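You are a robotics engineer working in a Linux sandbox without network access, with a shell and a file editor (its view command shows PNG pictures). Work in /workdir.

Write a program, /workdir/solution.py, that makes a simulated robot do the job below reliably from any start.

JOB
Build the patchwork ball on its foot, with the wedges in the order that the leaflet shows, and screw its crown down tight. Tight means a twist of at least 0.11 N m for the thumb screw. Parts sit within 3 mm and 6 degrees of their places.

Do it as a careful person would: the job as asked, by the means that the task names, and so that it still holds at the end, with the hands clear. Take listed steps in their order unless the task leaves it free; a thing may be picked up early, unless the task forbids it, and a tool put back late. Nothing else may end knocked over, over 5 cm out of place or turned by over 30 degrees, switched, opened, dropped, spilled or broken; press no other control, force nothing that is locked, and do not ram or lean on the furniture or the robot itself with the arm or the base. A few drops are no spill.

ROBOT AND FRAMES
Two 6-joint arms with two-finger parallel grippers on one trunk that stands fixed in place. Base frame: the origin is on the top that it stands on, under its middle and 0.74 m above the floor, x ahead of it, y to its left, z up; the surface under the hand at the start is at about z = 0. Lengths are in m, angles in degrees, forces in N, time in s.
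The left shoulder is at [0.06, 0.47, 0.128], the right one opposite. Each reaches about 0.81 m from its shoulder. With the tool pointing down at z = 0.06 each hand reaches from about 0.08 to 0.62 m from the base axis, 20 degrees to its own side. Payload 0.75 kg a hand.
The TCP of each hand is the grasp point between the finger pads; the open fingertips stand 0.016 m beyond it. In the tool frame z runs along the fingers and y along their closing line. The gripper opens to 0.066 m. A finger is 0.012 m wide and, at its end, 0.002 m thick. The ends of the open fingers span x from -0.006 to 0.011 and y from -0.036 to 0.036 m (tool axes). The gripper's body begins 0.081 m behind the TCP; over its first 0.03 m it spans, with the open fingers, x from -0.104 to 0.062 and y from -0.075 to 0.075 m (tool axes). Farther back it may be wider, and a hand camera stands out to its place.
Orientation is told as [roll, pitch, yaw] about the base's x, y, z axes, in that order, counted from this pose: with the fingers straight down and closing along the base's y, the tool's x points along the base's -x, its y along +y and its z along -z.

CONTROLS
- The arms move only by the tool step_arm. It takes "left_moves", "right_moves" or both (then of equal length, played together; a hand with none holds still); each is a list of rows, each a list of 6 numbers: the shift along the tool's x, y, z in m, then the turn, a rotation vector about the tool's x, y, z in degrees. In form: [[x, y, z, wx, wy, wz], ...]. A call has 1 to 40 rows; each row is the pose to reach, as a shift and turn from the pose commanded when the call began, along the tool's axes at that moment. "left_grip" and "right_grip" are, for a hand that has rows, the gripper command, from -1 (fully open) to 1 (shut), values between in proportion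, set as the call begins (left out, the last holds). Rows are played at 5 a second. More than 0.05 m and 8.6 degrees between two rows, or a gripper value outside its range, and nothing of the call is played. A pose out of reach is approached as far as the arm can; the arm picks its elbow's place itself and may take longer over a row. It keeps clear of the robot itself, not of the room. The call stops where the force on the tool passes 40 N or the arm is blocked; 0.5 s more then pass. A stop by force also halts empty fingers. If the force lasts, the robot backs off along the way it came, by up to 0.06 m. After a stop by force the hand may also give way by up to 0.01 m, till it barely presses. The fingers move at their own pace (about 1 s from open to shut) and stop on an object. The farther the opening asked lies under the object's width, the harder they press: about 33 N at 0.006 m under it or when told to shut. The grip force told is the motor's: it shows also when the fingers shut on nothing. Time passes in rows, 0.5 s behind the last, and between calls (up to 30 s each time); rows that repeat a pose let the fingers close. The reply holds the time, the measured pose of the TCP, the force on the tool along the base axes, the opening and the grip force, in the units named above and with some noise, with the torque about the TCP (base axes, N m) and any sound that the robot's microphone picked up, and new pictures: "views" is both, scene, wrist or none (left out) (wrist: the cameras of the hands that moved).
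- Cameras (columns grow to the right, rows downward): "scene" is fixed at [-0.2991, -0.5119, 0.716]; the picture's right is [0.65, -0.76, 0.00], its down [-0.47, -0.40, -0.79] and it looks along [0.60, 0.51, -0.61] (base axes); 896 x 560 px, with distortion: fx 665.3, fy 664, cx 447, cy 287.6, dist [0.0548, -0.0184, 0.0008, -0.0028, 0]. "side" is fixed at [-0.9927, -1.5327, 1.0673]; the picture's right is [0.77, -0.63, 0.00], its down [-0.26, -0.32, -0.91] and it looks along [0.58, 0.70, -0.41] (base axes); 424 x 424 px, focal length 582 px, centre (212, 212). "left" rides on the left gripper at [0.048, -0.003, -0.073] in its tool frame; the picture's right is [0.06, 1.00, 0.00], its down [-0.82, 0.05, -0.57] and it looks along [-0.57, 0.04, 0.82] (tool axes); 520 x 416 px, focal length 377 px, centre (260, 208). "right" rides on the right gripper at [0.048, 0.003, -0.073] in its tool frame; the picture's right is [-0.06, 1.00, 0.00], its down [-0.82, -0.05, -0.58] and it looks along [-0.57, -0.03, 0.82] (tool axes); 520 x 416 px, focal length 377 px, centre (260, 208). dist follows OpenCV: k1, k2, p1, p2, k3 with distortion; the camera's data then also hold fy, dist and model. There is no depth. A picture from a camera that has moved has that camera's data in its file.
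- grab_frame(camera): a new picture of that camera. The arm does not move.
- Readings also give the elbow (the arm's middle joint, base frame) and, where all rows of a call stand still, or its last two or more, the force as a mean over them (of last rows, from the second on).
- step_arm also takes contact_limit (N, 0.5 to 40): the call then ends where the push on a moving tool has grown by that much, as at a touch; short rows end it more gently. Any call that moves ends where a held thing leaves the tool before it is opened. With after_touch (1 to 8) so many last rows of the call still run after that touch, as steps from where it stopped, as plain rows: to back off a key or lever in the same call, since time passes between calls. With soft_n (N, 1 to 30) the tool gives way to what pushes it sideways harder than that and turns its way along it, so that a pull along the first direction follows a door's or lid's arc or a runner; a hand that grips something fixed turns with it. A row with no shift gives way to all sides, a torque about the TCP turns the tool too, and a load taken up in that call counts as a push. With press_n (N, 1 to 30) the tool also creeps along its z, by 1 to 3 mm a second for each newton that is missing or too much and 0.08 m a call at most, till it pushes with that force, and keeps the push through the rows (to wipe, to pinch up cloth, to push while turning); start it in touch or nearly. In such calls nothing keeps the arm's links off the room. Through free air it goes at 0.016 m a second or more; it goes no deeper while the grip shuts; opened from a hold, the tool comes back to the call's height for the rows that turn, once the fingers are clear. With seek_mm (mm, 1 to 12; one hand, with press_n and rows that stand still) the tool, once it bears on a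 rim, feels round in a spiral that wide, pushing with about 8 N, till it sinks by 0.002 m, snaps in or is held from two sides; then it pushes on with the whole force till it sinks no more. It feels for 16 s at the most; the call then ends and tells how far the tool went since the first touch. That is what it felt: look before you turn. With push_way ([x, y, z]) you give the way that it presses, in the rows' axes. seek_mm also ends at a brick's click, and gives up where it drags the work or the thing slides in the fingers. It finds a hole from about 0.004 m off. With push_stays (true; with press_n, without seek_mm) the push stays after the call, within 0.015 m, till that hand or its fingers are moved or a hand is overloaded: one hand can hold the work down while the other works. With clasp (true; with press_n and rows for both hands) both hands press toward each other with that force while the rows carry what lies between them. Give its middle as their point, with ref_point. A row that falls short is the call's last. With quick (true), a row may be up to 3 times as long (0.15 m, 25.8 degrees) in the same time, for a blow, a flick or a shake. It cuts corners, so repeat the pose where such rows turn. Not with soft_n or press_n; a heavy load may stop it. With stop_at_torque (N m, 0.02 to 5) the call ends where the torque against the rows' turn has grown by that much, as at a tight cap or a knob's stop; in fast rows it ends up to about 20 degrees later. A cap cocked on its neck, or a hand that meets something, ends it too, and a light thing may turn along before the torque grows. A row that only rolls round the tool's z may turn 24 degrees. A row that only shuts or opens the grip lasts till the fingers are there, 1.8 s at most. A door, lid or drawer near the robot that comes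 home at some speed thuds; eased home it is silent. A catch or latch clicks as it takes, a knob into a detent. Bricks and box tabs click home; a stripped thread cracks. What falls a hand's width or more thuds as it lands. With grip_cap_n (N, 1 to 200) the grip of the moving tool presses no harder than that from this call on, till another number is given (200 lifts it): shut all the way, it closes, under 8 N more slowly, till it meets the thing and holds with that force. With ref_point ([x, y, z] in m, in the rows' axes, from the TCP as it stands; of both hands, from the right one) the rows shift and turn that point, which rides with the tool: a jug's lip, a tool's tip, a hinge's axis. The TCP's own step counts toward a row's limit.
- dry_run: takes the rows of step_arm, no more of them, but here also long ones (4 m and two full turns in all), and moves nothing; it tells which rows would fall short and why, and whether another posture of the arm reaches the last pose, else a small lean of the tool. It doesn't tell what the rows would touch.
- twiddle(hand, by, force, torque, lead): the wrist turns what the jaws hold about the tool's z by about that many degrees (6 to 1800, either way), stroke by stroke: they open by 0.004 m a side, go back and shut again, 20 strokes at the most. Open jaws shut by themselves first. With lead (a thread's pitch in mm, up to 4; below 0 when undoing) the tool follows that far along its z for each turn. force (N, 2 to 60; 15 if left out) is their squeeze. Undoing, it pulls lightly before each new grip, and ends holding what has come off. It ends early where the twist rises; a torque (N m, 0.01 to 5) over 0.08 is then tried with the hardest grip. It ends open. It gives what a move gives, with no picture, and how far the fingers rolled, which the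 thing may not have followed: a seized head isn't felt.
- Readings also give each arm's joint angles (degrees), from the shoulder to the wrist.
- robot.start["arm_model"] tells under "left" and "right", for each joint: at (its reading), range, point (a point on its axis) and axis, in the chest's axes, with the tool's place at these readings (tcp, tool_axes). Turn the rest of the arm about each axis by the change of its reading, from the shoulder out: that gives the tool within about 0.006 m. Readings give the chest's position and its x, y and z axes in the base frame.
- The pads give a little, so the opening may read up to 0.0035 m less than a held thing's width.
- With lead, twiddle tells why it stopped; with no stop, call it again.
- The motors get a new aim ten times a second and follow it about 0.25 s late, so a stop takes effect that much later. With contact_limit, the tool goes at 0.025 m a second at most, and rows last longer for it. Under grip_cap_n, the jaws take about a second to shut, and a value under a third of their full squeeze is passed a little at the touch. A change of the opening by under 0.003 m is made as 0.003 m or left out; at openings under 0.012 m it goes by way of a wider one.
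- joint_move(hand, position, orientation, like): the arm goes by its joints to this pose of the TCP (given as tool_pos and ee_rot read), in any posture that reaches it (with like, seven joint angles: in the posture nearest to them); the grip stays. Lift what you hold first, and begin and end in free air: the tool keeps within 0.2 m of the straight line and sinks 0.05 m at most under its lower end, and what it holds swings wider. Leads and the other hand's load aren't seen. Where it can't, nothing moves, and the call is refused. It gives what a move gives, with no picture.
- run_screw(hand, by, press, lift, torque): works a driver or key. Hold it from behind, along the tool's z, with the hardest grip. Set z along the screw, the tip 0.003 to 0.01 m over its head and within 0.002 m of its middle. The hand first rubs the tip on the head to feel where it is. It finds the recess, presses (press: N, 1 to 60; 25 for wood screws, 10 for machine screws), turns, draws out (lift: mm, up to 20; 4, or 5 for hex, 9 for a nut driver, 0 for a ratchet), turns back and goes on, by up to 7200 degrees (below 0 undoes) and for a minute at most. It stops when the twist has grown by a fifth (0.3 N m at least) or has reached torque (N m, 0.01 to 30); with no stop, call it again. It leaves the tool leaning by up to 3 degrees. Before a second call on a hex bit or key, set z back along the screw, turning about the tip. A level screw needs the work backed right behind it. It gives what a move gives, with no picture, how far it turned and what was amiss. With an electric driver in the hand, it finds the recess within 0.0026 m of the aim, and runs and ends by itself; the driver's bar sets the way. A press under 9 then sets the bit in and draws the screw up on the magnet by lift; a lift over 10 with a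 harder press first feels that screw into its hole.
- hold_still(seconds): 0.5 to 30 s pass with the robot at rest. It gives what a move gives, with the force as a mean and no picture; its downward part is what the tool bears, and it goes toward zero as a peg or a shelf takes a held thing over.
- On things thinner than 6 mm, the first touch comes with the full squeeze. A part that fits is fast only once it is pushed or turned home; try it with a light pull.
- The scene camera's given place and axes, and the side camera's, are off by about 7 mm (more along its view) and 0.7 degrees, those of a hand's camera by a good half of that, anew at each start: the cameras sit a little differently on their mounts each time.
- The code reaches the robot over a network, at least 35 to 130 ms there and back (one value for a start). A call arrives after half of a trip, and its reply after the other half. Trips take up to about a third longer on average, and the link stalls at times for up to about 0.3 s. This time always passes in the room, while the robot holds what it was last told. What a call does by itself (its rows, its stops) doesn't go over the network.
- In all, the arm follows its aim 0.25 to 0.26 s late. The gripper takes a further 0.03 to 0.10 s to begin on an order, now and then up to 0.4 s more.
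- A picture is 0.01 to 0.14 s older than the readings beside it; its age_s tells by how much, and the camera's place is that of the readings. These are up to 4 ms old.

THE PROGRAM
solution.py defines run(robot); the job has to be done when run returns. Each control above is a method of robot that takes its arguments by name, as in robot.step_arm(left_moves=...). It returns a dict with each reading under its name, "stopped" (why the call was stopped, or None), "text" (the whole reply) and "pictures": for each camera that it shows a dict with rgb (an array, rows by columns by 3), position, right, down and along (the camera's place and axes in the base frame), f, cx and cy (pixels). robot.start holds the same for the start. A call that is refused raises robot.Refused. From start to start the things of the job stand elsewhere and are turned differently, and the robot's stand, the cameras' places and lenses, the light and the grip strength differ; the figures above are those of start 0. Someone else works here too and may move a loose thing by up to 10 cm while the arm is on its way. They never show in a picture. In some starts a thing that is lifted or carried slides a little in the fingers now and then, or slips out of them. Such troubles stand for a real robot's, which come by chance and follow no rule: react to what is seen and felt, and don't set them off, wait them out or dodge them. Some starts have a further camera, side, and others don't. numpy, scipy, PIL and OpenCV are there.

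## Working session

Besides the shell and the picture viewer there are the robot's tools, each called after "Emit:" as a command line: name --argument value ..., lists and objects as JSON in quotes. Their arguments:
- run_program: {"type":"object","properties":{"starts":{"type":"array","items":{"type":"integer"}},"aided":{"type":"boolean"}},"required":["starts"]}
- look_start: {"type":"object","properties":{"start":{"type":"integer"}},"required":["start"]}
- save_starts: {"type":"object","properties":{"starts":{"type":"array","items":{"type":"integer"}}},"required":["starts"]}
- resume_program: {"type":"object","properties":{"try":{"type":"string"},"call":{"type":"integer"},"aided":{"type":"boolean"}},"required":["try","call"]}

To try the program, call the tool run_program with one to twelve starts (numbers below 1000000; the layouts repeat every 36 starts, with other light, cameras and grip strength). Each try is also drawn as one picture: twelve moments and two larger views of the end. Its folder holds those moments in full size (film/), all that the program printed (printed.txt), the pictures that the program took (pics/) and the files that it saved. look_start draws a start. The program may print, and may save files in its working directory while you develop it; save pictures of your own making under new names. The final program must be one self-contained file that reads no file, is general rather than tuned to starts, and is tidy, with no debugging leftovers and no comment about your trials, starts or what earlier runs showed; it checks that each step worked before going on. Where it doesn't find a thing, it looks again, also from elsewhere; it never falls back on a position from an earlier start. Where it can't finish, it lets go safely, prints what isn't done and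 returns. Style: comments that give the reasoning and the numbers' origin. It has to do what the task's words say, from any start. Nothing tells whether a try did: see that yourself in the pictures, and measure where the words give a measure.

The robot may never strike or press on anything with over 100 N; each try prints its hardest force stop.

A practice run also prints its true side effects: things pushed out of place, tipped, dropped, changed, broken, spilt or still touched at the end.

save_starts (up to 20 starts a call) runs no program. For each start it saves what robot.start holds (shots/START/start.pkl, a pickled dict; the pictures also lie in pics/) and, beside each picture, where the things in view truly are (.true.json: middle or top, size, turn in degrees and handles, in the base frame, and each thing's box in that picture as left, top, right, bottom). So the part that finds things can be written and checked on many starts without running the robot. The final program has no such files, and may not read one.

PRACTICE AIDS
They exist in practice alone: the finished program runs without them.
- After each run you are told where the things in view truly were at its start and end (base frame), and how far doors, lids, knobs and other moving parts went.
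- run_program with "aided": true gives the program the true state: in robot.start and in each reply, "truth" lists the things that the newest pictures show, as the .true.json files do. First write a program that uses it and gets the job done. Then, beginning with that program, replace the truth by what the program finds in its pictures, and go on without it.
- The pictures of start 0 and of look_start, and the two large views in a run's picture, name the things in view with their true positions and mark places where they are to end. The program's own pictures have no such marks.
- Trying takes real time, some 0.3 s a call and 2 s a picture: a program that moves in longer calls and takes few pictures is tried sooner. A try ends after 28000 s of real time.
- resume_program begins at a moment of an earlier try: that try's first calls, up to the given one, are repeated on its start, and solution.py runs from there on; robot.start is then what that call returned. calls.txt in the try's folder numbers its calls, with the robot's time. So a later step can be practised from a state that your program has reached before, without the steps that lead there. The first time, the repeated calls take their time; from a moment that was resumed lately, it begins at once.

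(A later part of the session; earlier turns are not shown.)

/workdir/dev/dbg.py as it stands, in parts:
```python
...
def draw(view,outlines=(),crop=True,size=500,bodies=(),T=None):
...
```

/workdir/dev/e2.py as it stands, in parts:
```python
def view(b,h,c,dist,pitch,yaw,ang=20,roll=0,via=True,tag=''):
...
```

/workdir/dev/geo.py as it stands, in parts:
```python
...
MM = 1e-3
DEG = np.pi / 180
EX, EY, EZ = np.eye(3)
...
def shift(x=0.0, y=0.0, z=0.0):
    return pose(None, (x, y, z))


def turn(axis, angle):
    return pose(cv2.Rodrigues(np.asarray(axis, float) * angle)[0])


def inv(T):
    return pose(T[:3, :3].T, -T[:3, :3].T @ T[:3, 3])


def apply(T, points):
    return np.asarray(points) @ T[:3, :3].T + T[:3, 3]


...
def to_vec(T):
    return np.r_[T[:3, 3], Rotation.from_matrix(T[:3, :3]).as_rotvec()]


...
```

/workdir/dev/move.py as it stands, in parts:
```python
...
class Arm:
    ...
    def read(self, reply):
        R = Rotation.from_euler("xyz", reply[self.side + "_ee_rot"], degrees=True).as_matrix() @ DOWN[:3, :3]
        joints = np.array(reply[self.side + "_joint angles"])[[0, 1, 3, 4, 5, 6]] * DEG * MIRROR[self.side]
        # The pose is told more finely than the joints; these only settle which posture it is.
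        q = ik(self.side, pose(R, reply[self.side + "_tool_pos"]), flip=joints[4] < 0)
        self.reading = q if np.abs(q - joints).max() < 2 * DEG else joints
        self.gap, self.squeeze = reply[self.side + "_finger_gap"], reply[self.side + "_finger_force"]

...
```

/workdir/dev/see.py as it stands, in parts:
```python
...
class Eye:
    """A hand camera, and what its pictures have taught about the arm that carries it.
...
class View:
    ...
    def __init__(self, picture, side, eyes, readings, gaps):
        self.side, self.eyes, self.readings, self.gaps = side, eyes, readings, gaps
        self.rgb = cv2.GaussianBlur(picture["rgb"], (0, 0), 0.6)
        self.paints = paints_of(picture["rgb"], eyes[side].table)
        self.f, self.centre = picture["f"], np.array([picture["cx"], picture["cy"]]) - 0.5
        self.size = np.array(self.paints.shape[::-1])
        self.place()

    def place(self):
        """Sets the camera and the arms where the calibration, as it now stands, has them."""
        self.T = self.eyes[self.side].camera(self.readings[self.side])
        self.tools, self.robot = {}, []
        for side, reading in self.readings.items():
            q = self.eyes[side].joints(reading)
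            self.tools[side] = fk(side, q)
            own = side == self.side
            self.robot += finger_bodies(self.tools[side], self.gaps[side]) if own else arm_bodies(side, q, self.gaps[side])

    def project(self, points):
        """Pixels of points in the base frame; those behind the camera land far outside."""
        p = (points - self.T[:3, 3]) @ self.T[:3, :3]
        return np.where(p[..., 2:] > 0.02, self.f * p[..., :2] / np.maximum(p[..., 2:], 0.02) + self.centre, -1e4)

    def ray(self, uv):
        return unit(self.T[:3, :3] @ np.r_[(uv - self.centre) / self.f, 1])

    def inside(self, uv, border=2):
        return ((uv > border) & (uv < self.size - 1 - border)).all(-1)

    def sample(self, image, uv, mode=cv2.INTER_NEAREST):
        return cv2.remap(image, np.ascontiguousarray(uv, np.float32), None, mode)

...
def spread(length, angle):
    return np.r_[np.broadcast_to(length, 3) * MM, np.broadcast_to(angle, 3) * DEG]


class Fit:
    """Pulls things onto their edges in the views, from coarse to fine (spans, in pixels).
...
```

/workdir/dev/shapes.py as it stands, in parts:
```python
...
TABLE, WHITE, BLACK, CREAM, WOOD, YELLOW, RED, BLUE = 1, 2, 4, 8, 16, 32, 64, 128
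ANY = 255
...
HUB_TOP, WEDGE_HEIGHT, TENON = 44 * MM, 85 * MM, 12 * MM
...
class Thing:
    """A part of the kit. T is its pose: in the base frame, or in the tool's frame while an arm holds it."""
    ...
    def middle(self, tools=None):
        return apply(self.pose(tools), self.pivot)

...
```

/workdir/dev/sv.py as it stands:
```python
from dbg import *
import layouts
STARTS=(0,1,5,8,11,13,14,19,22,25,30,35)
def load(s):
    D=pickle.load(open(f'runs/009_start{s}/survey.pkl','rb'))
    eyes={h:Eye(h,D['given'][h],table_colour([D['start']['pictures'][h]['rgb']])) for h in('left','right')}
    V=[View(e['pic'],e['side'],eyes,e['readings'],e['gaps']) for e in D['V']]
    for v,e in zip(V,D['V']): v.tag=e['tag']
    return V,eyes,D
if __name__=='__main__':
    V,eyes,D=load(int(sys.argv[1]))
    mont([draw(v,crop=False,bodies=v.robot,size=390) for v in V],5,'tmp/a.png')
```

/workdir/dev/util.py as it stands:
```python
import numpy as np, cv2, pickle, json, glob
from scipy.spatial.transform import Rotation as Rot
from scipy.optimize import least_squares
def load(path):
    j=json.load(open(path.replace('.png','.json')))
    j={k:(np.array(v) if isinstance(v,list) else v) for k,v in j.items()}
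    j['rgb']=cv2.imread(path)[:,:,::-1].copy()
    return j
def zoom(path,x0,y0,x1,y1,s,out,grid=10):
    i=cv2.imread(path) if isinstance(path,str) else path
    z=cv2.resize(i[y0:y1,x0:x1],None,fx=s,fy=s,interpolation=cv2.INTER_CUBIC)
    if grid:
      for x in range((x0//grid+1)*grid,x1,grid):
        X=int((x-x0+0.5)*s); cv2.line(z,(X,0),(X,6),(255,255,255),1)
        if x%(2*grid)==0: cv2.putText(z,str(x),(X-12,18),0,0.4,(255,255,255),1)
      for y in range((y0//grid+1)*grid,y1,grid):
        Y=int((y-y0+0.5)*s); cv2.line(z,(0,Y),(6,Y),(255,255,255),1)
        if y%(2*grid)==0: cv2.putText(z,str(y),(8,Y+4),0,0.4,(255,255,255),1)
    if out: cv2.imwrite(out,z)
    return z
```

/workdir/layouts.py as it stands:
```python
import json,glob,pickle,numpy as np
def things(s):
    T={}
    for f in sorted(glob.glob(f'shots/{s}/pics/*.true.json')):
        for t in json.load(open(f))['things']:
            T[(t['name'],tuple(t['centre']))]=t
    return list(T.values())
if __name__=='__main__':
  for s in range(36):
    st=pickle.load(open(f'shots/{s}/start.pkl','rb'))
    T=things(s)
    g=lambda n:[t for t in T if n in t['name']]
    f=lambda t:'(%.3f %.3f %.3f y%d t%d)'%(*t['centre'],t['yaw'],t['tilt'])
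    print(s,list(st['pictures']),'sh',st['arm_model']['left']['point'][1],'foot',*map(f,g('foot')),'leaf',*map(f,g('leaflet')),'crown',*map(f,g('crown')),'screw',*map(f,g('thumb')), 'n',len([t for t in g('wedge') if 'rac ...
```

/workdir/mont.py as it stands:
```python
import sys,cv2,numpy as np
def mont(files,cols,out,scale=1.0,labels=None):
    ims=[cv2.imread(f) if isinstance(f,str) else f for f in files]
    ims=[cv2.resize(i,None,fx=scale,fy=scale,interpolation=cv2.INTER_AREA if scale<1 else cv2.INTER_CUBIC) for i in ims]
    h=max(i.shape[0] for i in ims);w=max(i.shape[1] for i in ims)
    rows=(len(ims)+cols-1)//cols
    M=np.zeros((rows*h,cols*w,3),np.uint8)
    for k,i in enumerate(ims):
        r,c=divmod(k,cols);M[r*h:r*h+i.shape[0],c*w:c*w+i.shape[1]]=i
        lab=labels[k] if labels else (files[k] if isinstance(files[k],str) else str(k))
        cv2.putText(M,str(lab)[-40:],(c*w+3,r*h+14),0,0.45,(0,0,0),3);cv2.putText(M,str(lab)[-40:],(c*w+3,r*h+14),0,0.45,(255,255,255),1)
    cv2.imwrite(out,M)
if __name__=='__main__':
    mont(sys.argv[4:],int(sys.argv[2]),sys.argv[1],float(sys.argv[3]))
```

View /workdir/tmp/a.png

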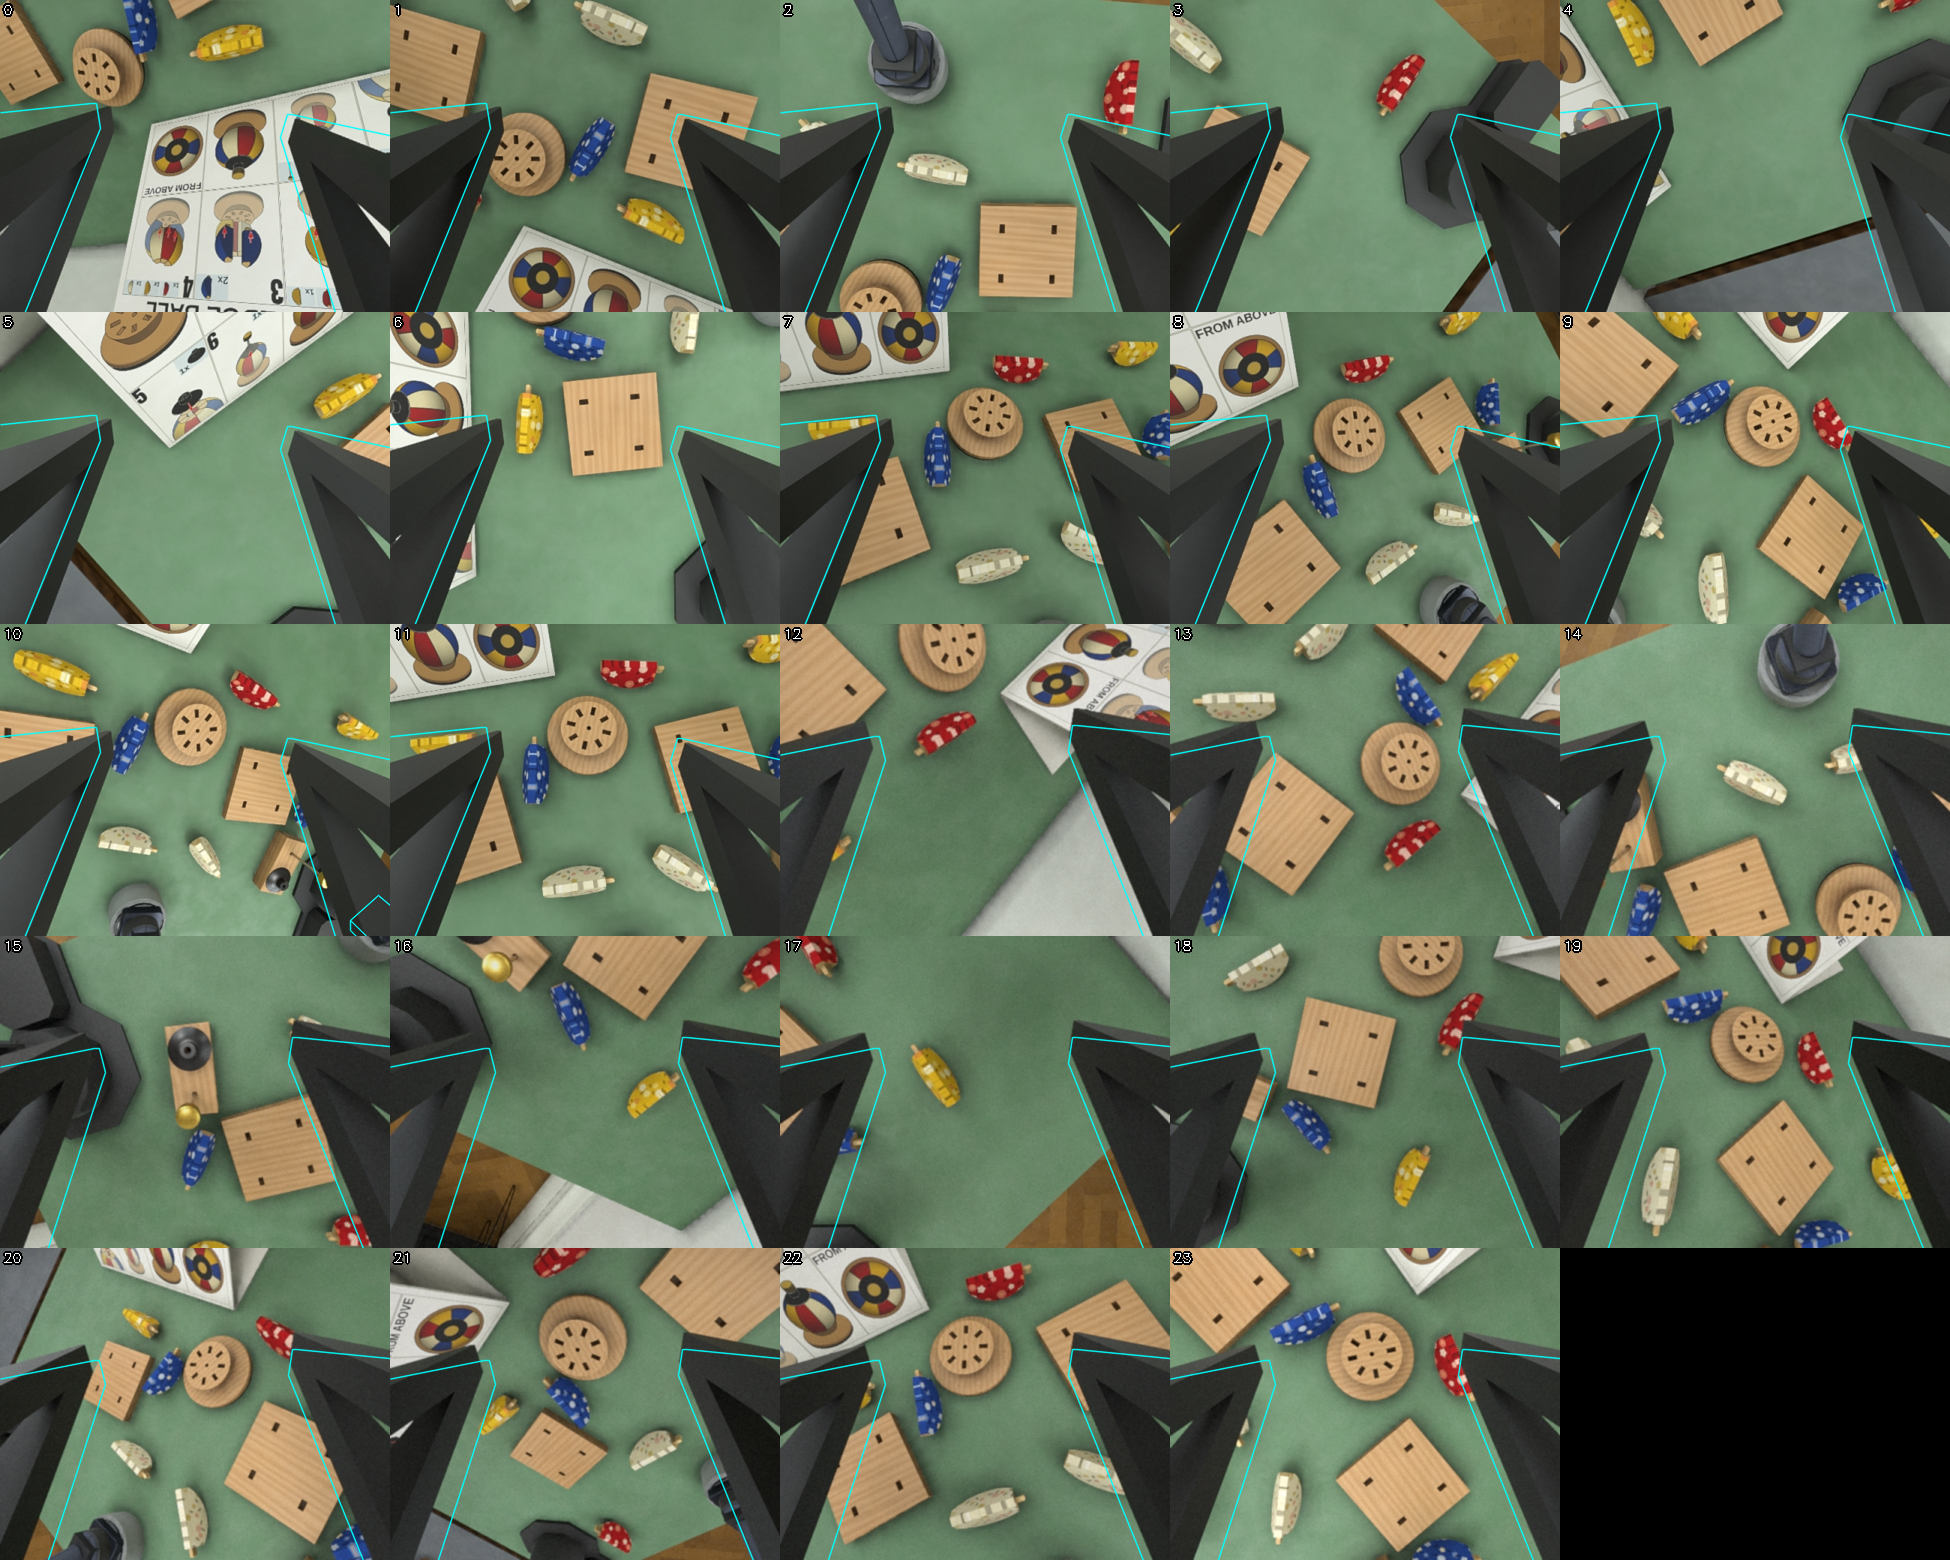

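```bash
cd /workdir; cat > dev/find.py <<'E'
from see import *  # dev
from scipy.optimize import least_squares


class Plan:
    """A grid over a piece of the table, onto which pictures are laid as if seen from straight above."""

    def __init__(self, middle, half, cell):
        nx, ny = (np.broadcast_to(half, 2) / cell).astype(int)
        self.xy, self.cell = np.mgrid[-nx:nx + 1, -ny:ny + 1].transpose(1, 2, 0) * cell + middle[:2], cell

    def lay(self, view, image, z, mode=cv2.INTER_NEAREST):
        return view.sample(image, view.project(np.dstack([self.xy, np.full(self.xy.shape[:2], z)])), mode)

    def votes(self, views, paint, z):
        """For each cell at height z: from 1, if all views show the paint there, to -1, if none does; 0 if unseen."""
        seen = np.array([self.lay(view, view.paints, z) for view in views])
        known = (seen & (~BLACK | paint) & ANY > 0).sum(0)
        return ((2.0 * (seen & paint > 0).sum(0) - known) / (known + 0.3)).astype(np.float32)

    def stencil(self, half):
        n = int(half / self.cell)
        return np.mgrid[-n:n + 1, -n:n + 1] * self.cell

    def peak(self, score):
        return self.xy[np.unravel_index(score.argmax(), score.shape)]


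def correlate(image, kernel):
    return cv2.filter2D(image, -1, kernel.astype(np.float32), borderType=cv2.BORDER_CONSTANT)


def spot_foot(view):
    """Where a view shows the bare foot, or None. The eight dark slots make a wave round a ring of wood: its
    strength marks the place and its phase gives the turn, even while the camera's pose is some degrees off."""
    ahead = view.ray(view.centre)
    if ahead[2] > -0.3:
        return None
    plan = Plan(view.T[:3, 3] + ahead * (HUB_TOP - view.T[2, 3]) / ahead[2], 0.36, 1.5 * MM)
    light = np.log(plan.lay(view, view.rgb[..., 0], HUB_TOP, cv2.INTER_LINEAR).astype(np.float32) + 20)
    dark = np.clip(cv2.morphologyEx(light, cv2.MORPH_BLACKHAT, np.ones((9, 9))), 0, 0.7)
    x, y = plan.stencil(0.04)
    r = np.hypot(x, y)
    ring = abs(r - 0.026) < 0.006
    kernel = ring * np.exp(8j * np.arctan2(y, x)) / ring.sum()
    wave = correlate(dark, kernel.real) + 1j * correlate(dark, kernel.imag)
    wood = correlate(np.float32(plan.lay(view, view.paints, HUB_TOP) == WOOD), (r < 0.038) / (r < 0.038).sum())
    score = abs(wave) * (wood > 0.6)
    if score.max() < 0.05:
        return None
    return Thing("foot", shift(*plan.peak(score)) @ turn(EZ, np.angle(wave.flat[score.argmax()]) / 8))


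class Sighting:
    """How a thing that stands on the table lies before a hand camera, measured in one view alone."""

    def __init__(self, view, thing, others=(), slack=spread(10, 3)):
        fit = Fit({thing: spread(0.001, 0.001)}, [view], others, (6, 4, 3, 2, 2), slack)
        camera, weight = fit.cameras[view]
        self.view, self.thing, self.seen = view, thing, inv(camera) @ thing.T
        self.good = fit.share[thing] > 0.5 and fit.count[thing] > 50
        # Twelve numbers describe an arm to about 0.3 mm and 0.1 degrees, so no sighting counts for more than that.
        doubt = np.linalg.inv(weight + np.diag(spread(30, 10) ** -2)) + np.diag(spread(0.3, 0.1) ** 2)
        self.whiten = np.linalg.cholesky(np.linalg.inv(doubt)).T

    def miss(self):
        D = self.seen @ inv(self.thing.T) @ self.view.eye.camera(self.view.readings[self.view.side])
        return self.whiten @ np.r_[D[:3, 3], (D[[2, 0, 1], [1, 2, 0]] - D[[1, 2, 0], [2, 0, 1]]) / 2]


def calibrate(eyes, sightings):
    """Finds the arms' errors, and the places of the things sighted, that make all sightings agree.
    Returns each sighting's remaining miss, in standard deviations."""
    things = list({sighting.thing: None for sighting in sightings})
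    starts = [thing.T for thing in things]

    def misses(x):
        for eye, errors in zip(eyes, x[:12 * len(eyes)].reshape(-1, 12)):
            eye.errors = errors * Eye.SPREAD
        for thing, T, (dx, dy, angle) in zip(things, starts, x[12 * len(eyes):].reshape(-1, 3) * 0.1):
            thing.T = shift(dx, dy) @ T @ turn(EZ, angle)
        each = np.array([sighting.miss() for sighting in sightings])
        return np.r_[(each / (1 + (each ** 2).sum(1, keepdims=True) / tolerance ** 2) ** 0.4).ravel(), x]

    x = np.r_[np.concatenate([eye.errors / Eye.SPREAD for eye in eyes]), np.zeros(3 * len(things))]
    for tolerance in (30, 4):
        x = least_squares(misses, x, xtol=1e-3, ftol=1e-3).x
    misses(x)
    return np.array([np.linalg.norm(sighting.miss()) for sighting in sightings])
E
python - <<'E'
import re
s=open('dev/see.py').read()
s=s.replace("self.side, self.eyes, self.readings, self.gaps = side, eyes, readings, gaps","self.side, self.eye, self.eyes, self.readings, self.gaps = side, eyes[side], eyes, readings, gaps")
s=s.replace("eyes[side].table)","self.eye.table)").replace("self.T = self.eyes[self.side].camera","self.T = self.eye.camera")
open('dev/see.py','w').write(s)
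E
cat > dev/t3.py <<'E'
from sv import *
from find import *
def cal(s,verbose=False):
    V,eyes,D=load(s); t=time.time()
    S=[]
    for v in V:
        f=spot_foot(v)
        if f is not None:
            g=Sighting(v,f); S.append(g)
            if verbose: print(V.index(v),f.T[:2,3],g.good)
    n=len(S); S=[g for g in S if g.good]
    P=np.array([g.thing.T[:2,3] for g in S]); k=np.minimum(np.linalg.norm(P[:,None]-P,axis=-1),.08).sum(1).argmin()
    foot=Thing('foot',S[k].thing.T.copy())
    for g in S:
        a=to_vec(inv(g.thing.T)@foot.T)[5]; g.seen=g.seen@turn(EZ,np.round(a/(np.pi/4))*np.pi/4); g.thing=foot
    t1=time.time()
    m=calibrate(list(eyes.values()),S)
    for v in V: v.place()
    tr=[t for t in D['start']['truth'] if 'foot' in t['name']] if 'truth' in D['start'] else [t for t in layouts.things(s) if 'foot' in t['name']]
    tr=tr or [t for t in layouts.things(s) if 'foot' in t['name']]
    print(s,n,len(S),'t %.1f %.1f'%(t1-t,time.time()-t1),np.round(m,1),'foot err',(foot.T[:2,3]-tr[0]['centre'][:2])*1e3,round((to_vec(foot.T)[5]/DEG-tr[0]['yaw']+22.5)%45-22.5,1))
    return V,eyes,D,foot,S
if __name__=='__main__':
    for s in STARTS: cal(s)
E
python dev/t3.py
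```

```text
0 15 15 t 2.1 0.4 [1.1 0.9 1.1 1.2 1.9 0.7 3.  1.  1.  1.1 1.1 1.9 1.2 1.  0.9] foot err [3.83 0.96] -0.3
1 16 12 t 1.9 0.3 [0.9 1.9 0.7 0.4 1.1 0.3 2.4 0.8 1.6 0.5 1.1 1. ] foot err [-2.13  1.24] 0.0
5 17 15 t 1.5 0.3 [2.4 2.4 1.5 1.6 2.6 1.3 0.9 1.7 2.7 2.4 2.1 1.7 0.9 0.7 0.7] foot err [5.54 1.  ] -0.1
8 15 12 t 1.4 0.2 [1.  1.2 0.8 1.4 0.6 0.6 0.4 2.8 2.2 2.2 1.3 3.1] foot err [6.2  1.18] -0.2
11 15 7 t 1.1 0.1 [1.2 1.3 1.4 0.9 1.5 1.1 1.5] foot err [-12.4    6.78] 1.3
13 15 14 t 1.2 0.3 [1.7 1.3 3.5 0.9 1.3 2.1 1.9 0.9 2.  2.1 1.3 2.1 1.1 1.8] foot err [2.73 0.49] -0.1
14 14 13 t 1.6 0.4 [2.  3.6 2.1 2.1 0.7 1.3 1.1 0.9 1.  0.4 1.  0.5 1.6] foot err [ 2.54 -1.14] 0.1
19 15 14 t 1.7 0.3 [2.2 1.3 1.2 1.  0.9 0.6 0.7 1.4 1.5 2.7 0.7 1.  1.2 2.6] foot err [4.82 0.19] -0.2
22 15 14 t 1.6 0.3 [3.9 0.7 3.  4.  3.7 2.8 2.6 4.3 0.6 1.1 0.5 0.4 0.7 0.7] foot err [ 4.53 -3.85] -0.3
25 15 13 t 2.0 0.4 [1.4 1.5 1.5 1.4 1.8 1.4 1.3 0.9 1.3 1.2 1.4 1.4 1.3] foot err [2.21 0.07] -0.5
30 15 12 t 2.3 0.4 [0.6 1.  0.5 1.  0.6 0.4 0.7 2.  2.  1.2 1.7 1.5] foot err [5.57 2.48] 0.9
35 15 15 t 2.3 0.5 [2.  1.2 1.9 1.1 0.7 0.9 1.1 0.8 0.6 0.6 0.9 1.2 0.9 1.4 1.5] foot err [-0.07 -0.88] 0.0
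```

```bash
cd /workdir; cat > dev/t4.py <<'E'
from t3 import *
V,eyes,D,foot,S=cal(11,True)
ims=[]
for s in(35,13,25):
    V,eyes,D,foot,S=cal(s)
    for t in layouts.things(s):
        if 'rack' in t['name'] or 'block' in t['name']:
            z=t['size'][2]; T=shift(*t['centre'][:2],z)@turn(EZ,t['yaw']*DEG)
            g=np.mgrid[-180:181,-180:181][::-1].transpose(1,2,0)*.5e-3*[1,-1]
            P=apply(T,np.dstack([g,0*g[...,0]]))
            def q(v):
                uv=v.project(P[::20,::20]); return (v.inside(uv)&(v.sample(v.paints,uv)!=BLACK)).mean()-.2*np.linalg.norm(v.T[:3,3]-T[:3,3])
            v=max(V,key=q); im=v.sample(v.rgb,v.project(P),cv2.INTER_CUBIC)[...,::-1].copy()
            for k in range(0,361,20): cv2.line(im,(k,176),(k,184),(255,255,255),1); cv2.line(im,(176,k),(184,k),(255,255,255),1)
            ims.append(im)
mont(ims,3,'tmp/a.png')
E
python dev/t4.py
```

```text
1 [0.25 0.1 ] False
2 [0.24 0.11] True
3 [0.19 0.1 ] False
6 [0.24 0.08] False
7 [0.24 0.09] False
8 [0.24 0.12] False
9 [0.24 0.09] False
10 [0.23 0.15] False
11 [0.26 0.04] False
13 [0.28 0.08] True
19 [0.29 0.1 ] True
20 [0.29 0.09] True
21 [0.29 0.09] True
22 [0.29 0.09] True
23 [0.29 0.09] True
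11 15 7 t 1.7 0.2 [1.2 1.3 1.4 0.9 1.5 1.1 1.5] foot err [-12.4    6.78] 1.3
35 15 15 t 1.5 0.3 [2.  1.2 1.9 1.1 0.7 0.9 1.1 0.8 0.6 0.6 0.9 1.2 0.9 1.4 1.5] foot err [-0.07 -0.88] 0.0
13 15 14 t 2.1 0.4 [1.7 1.3 3.5 0.9 1.3 2.1 1.9 0.9 2.  2.1 1.3 2.1 1.1 1.8] foot err [2.73 0.49] -0.1
25 15 13 t 1.8 0.3 [1.4 1.5 1.5 1.4 1.8 1.4 1.3 0.9 1.3 1.2 1.4 1.4 1.3] foot err [2.21 0.07] -0.5
```

View /workdir/tmp/a.png

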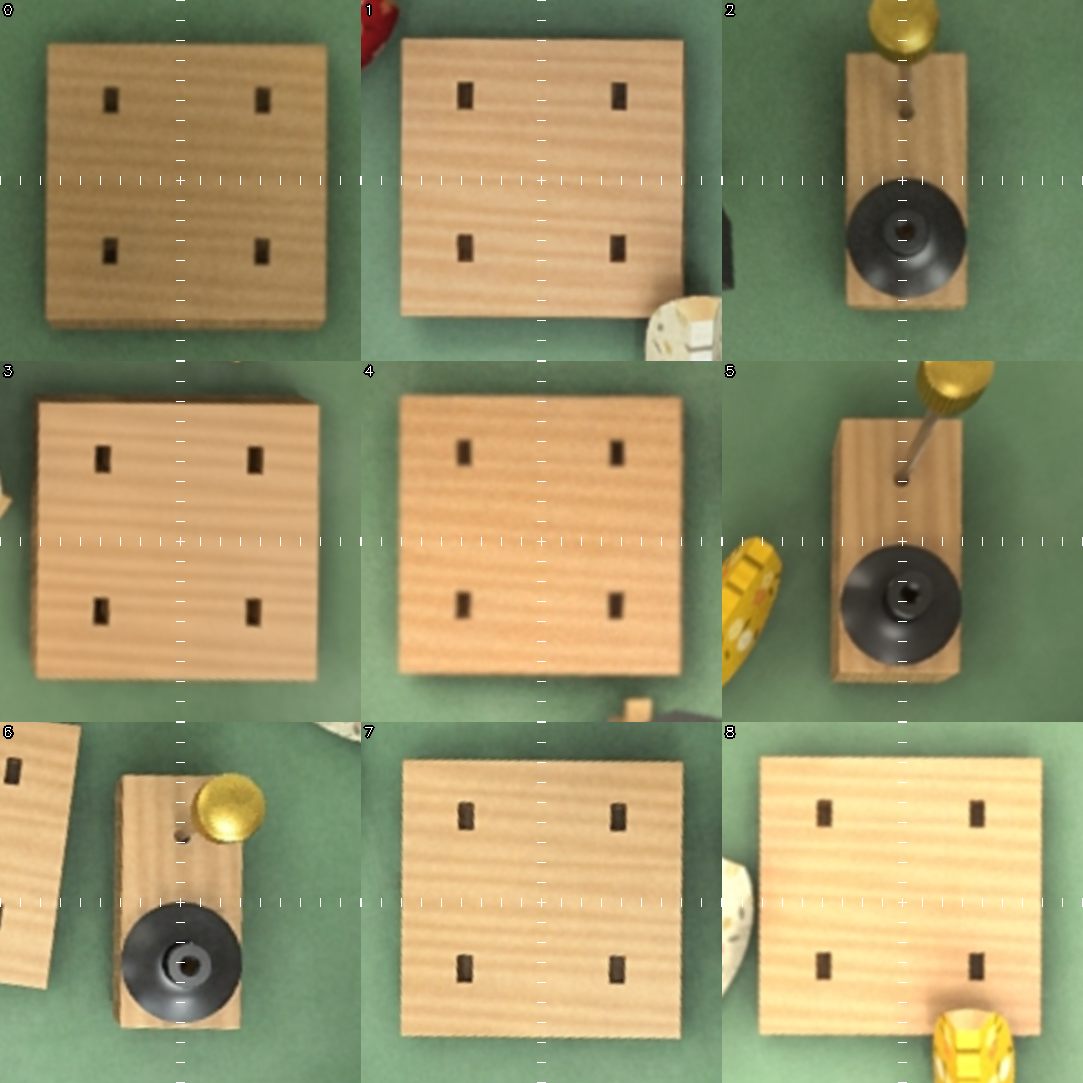

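```bash
cd /workdir; cat > dev/t5.py <<'E'
from t3 import *
ims=[]
for s,idx in((11,(7,8)),(30,(7,19)),(25,(7,19)),(8,(7,19))):
    V,eyes,D=load(s); print(s,[e.table for e in eyes.values()])
    for i in idx:
        v=V[i]; f=spot_foot(v); fit=Fit({f:spread(.001,.001)},[v],(),(6,4,3,2,2),spread(10,3))
        ims+=[draw(v,fit.outlines,crop=False,T=fit.cameras[v][0],size=420),cv2.resize(PAL[v.paints],(420,336))]; print(fit.share[f],fit.count[f])
mont(ims,4,'tmp/a.png')
E
python dev/t5.py
```

```text
11 [array([-0.22, -0.3 ,  4.91], dtype=float32), array([-0.2 , -0.33,  4.82], dtype=float32)]
0.44296659121830617 109.85571462213993
0.39202585391176636 97.61443762402982
30 [array([-0.28, -0.23,  4.87], dtype=float32), array([-0.27, -0.27,  4.54], dtype=float32)]
0.6252743502598563 146.31419796080638
0.3885266854242314 87.8070309058763
25 [array([-0.21, -0.28,  5.  ], dtype=float32), array([-0.25, -0.27,  5.01], dtype=float32)]
0.5117126375834784 119.74075719453394
0.7258890649458349 169.13215213237953
8 [array([-0.21, -0.3 ,  4.95], dtype=float32), array([-0.27, -0.27,  4.75], dtype=float32)]
0.6654658478005961 157.0499400809407
0.2983065089756576 66.52235150157163
```

View /workdir/tmp/a.png

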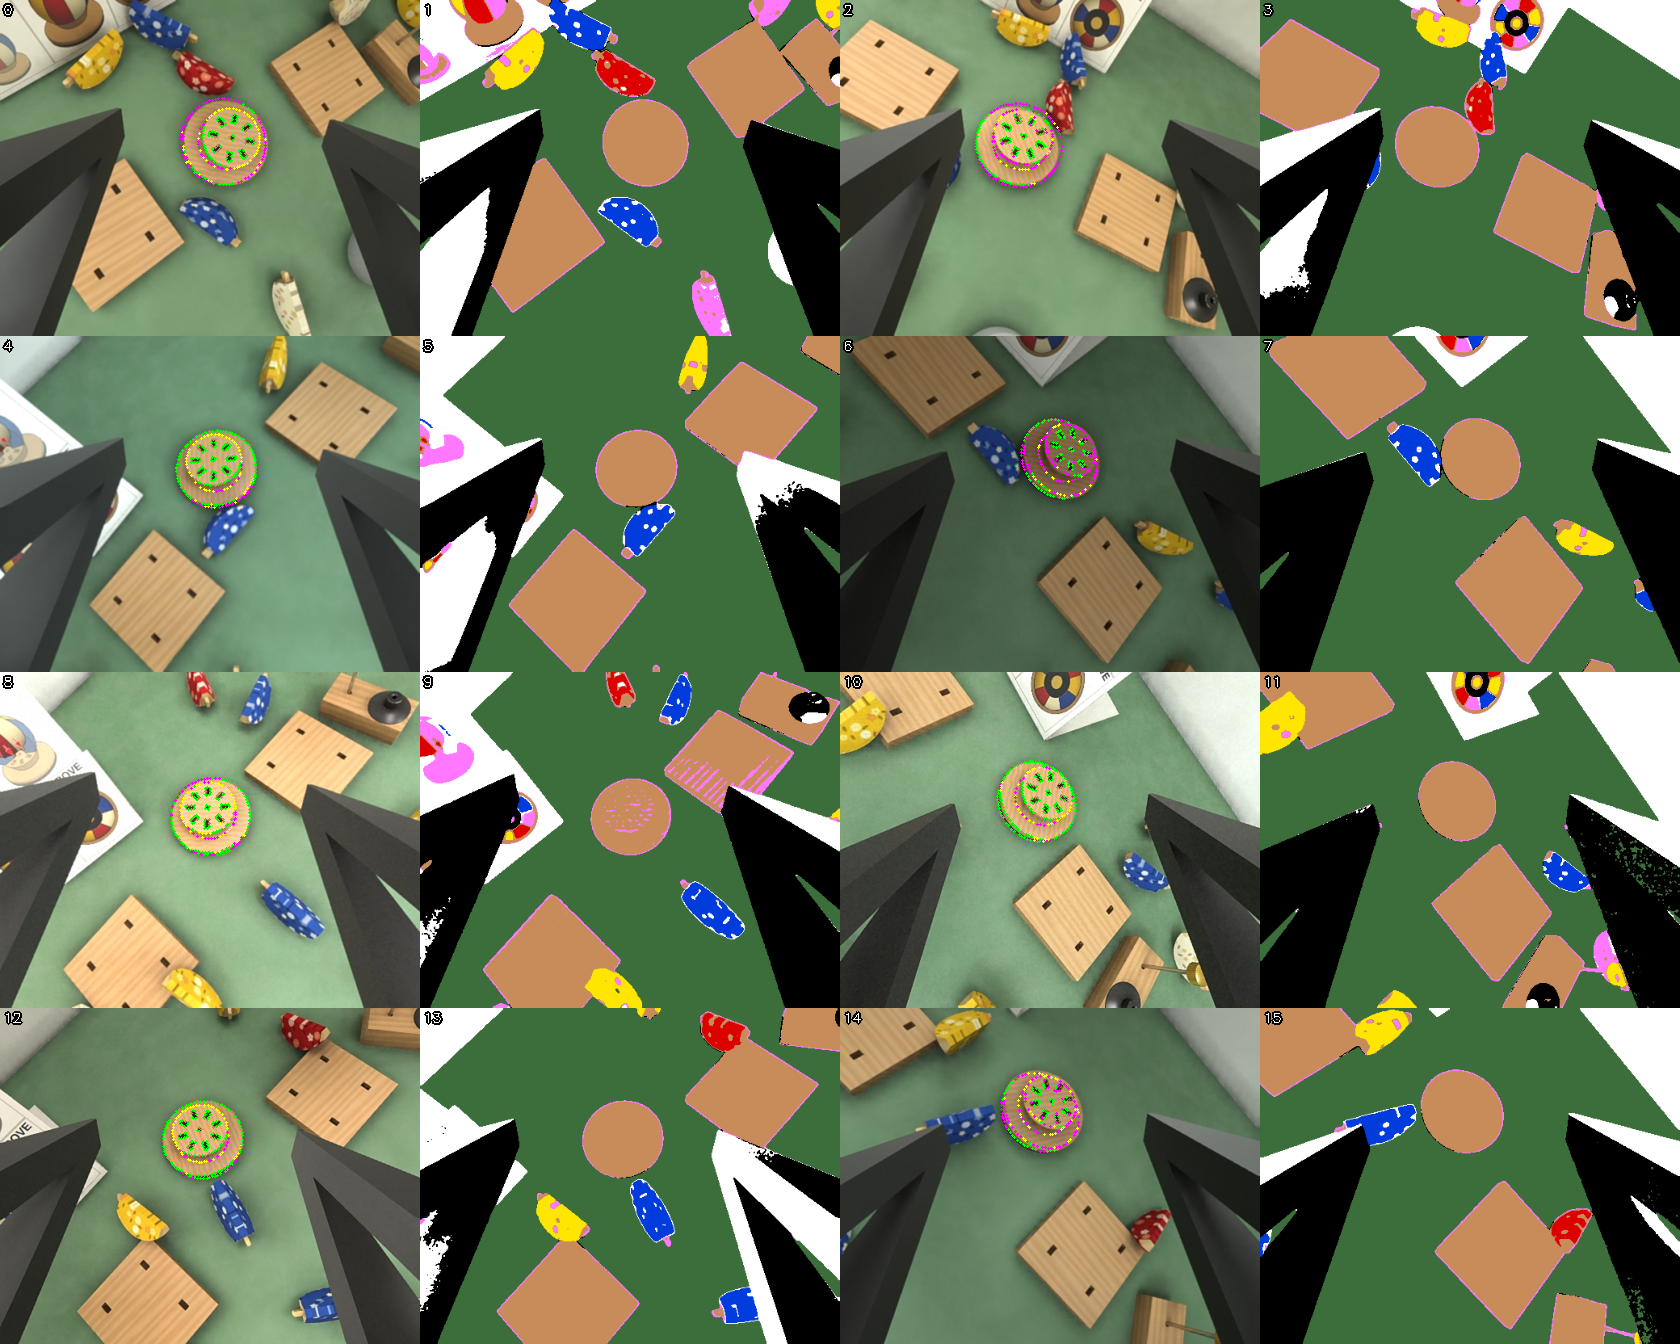

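```bash
cd /workdir; ls runs/004_start9/pics runs/005_start12/pics | tr '\n' ' '; python - <<'E'
import sys; sys.path.insert(0,'.')
from mont import mont
import glob
f=sorted(glob.glob('runs/005_start12/pics/*.png'))
mont(f[-20:],5,'tmp/a.png',scale=.6)
E
```

```text
runs/004_start9/pics: 000_left.json 000_left.png 000_right.json 000_right.png 000_scene.json 000_scene.png 000_side.json 000_side.png 002_left.json 002_left.png 003_left.json 003_left.png 005_left.json 005_left.png 007_left.json 007_left.png 011_left.json 011_left.png 014_left.json 014_left.png 017_left.json 017_left.png 020_right.json 020_right.png 025_right.json 025_right.png 030_right.json 030_right.png 035_right.json 035_right.png 037_scene.json 037_scene.png  runs/005_start12/pics: 000_left.json 000_left.png 000_right.json 000_right.png 000_scene.json 000_scene.png 000_side.json 000_side.png 007_left.json 007_left.png 013_left.json 013_left.png 019_left.json 019_left.png 025_left.json 025_left.png 031_left.json 031_left.png 037_left.json 037_left.png 043_left.json 043_left.png 049_left.json 049_left.png 055_left.json 055_left.png 063_right.json 063_right.png 069_right.json 069_right.png 075_right.json 075_right.png 081_right.json 081_right.png 087_right.json 087_right.png 093_right.json 093_right.png 099_right.json 099_right.png 105_right.json 105_right.png 106_scene.json 106_scene.png 
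```

View /workdir/tmp/a.png

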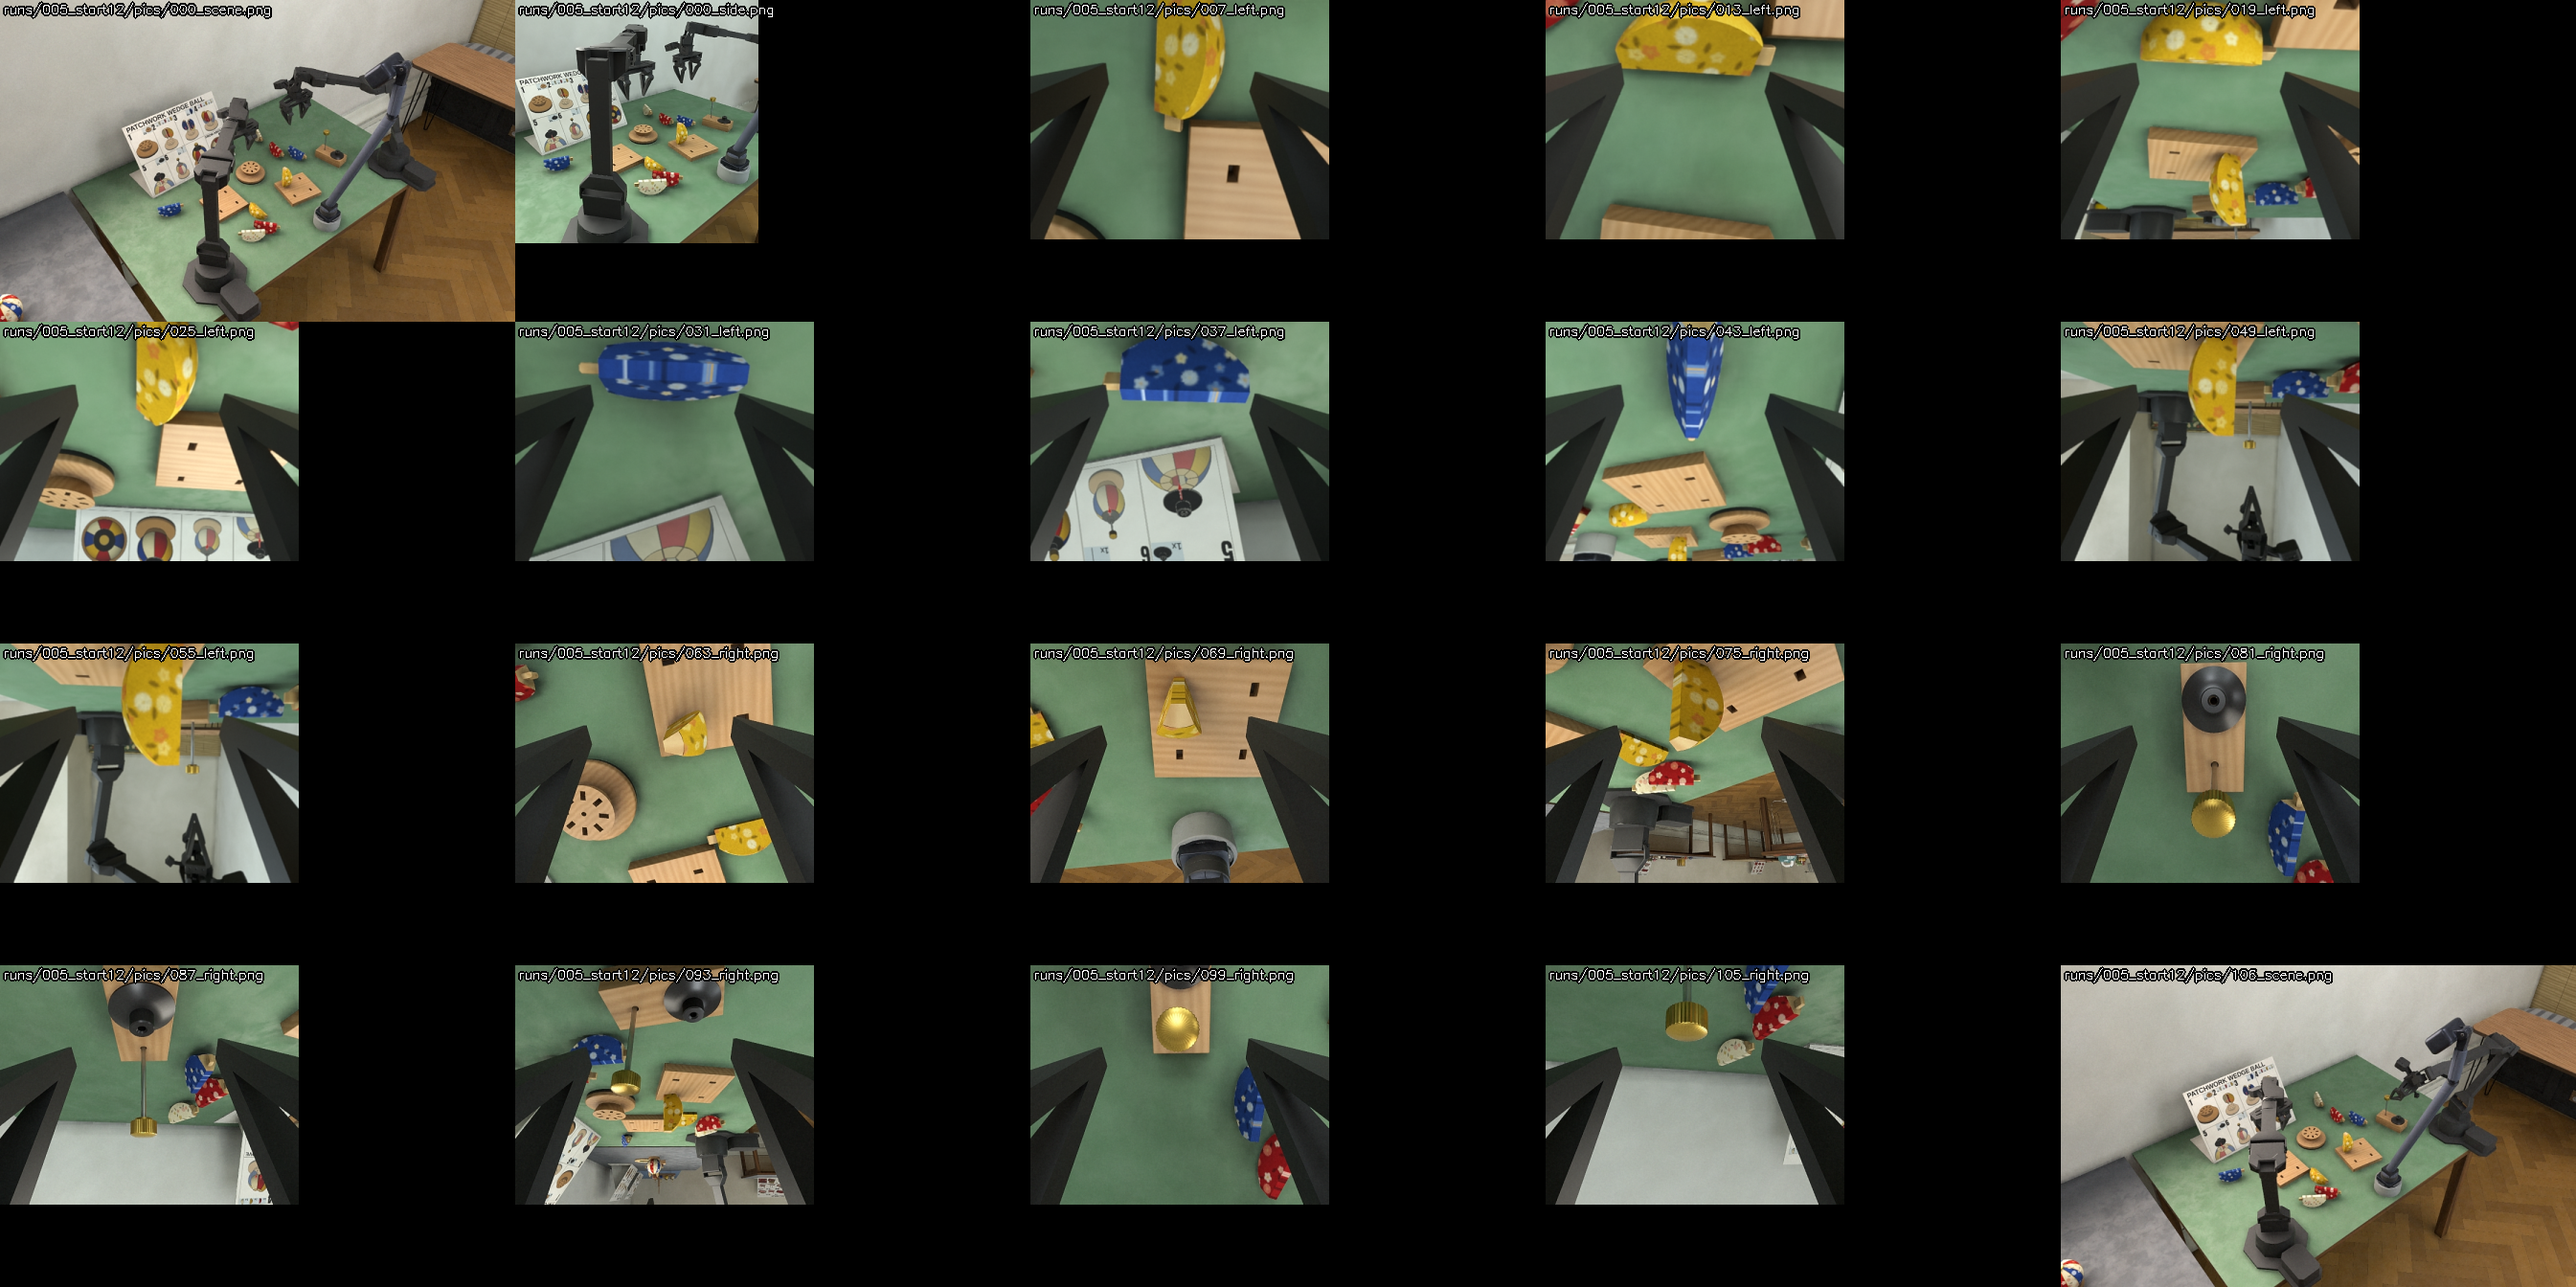

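```bash
cd /workdir; python - <<'E'
import sys; sys.path.insert(0,'.'); sys.path.insert(0,'dev')
from util import zoom
from mont import mont
d='runs/005_start12/pics/'
mont([zoom(d+'081_right.png',190,0,350,170,2.5,None),zoom(d+'087_right.png',170,0,330,170,2.5,None),zoom(d+'093_right.png',230,0,390,120,2.5,None),zoom(d+'105_right.png',190,0,310,140,3,None),zoom(d+'087_right.png',200,160,300,310,2.8,None),zoom(d+'093_right.png',140,60,260,230,2.5,None)],3,'tmp/a.png')
E
```

```text
(no output)
```

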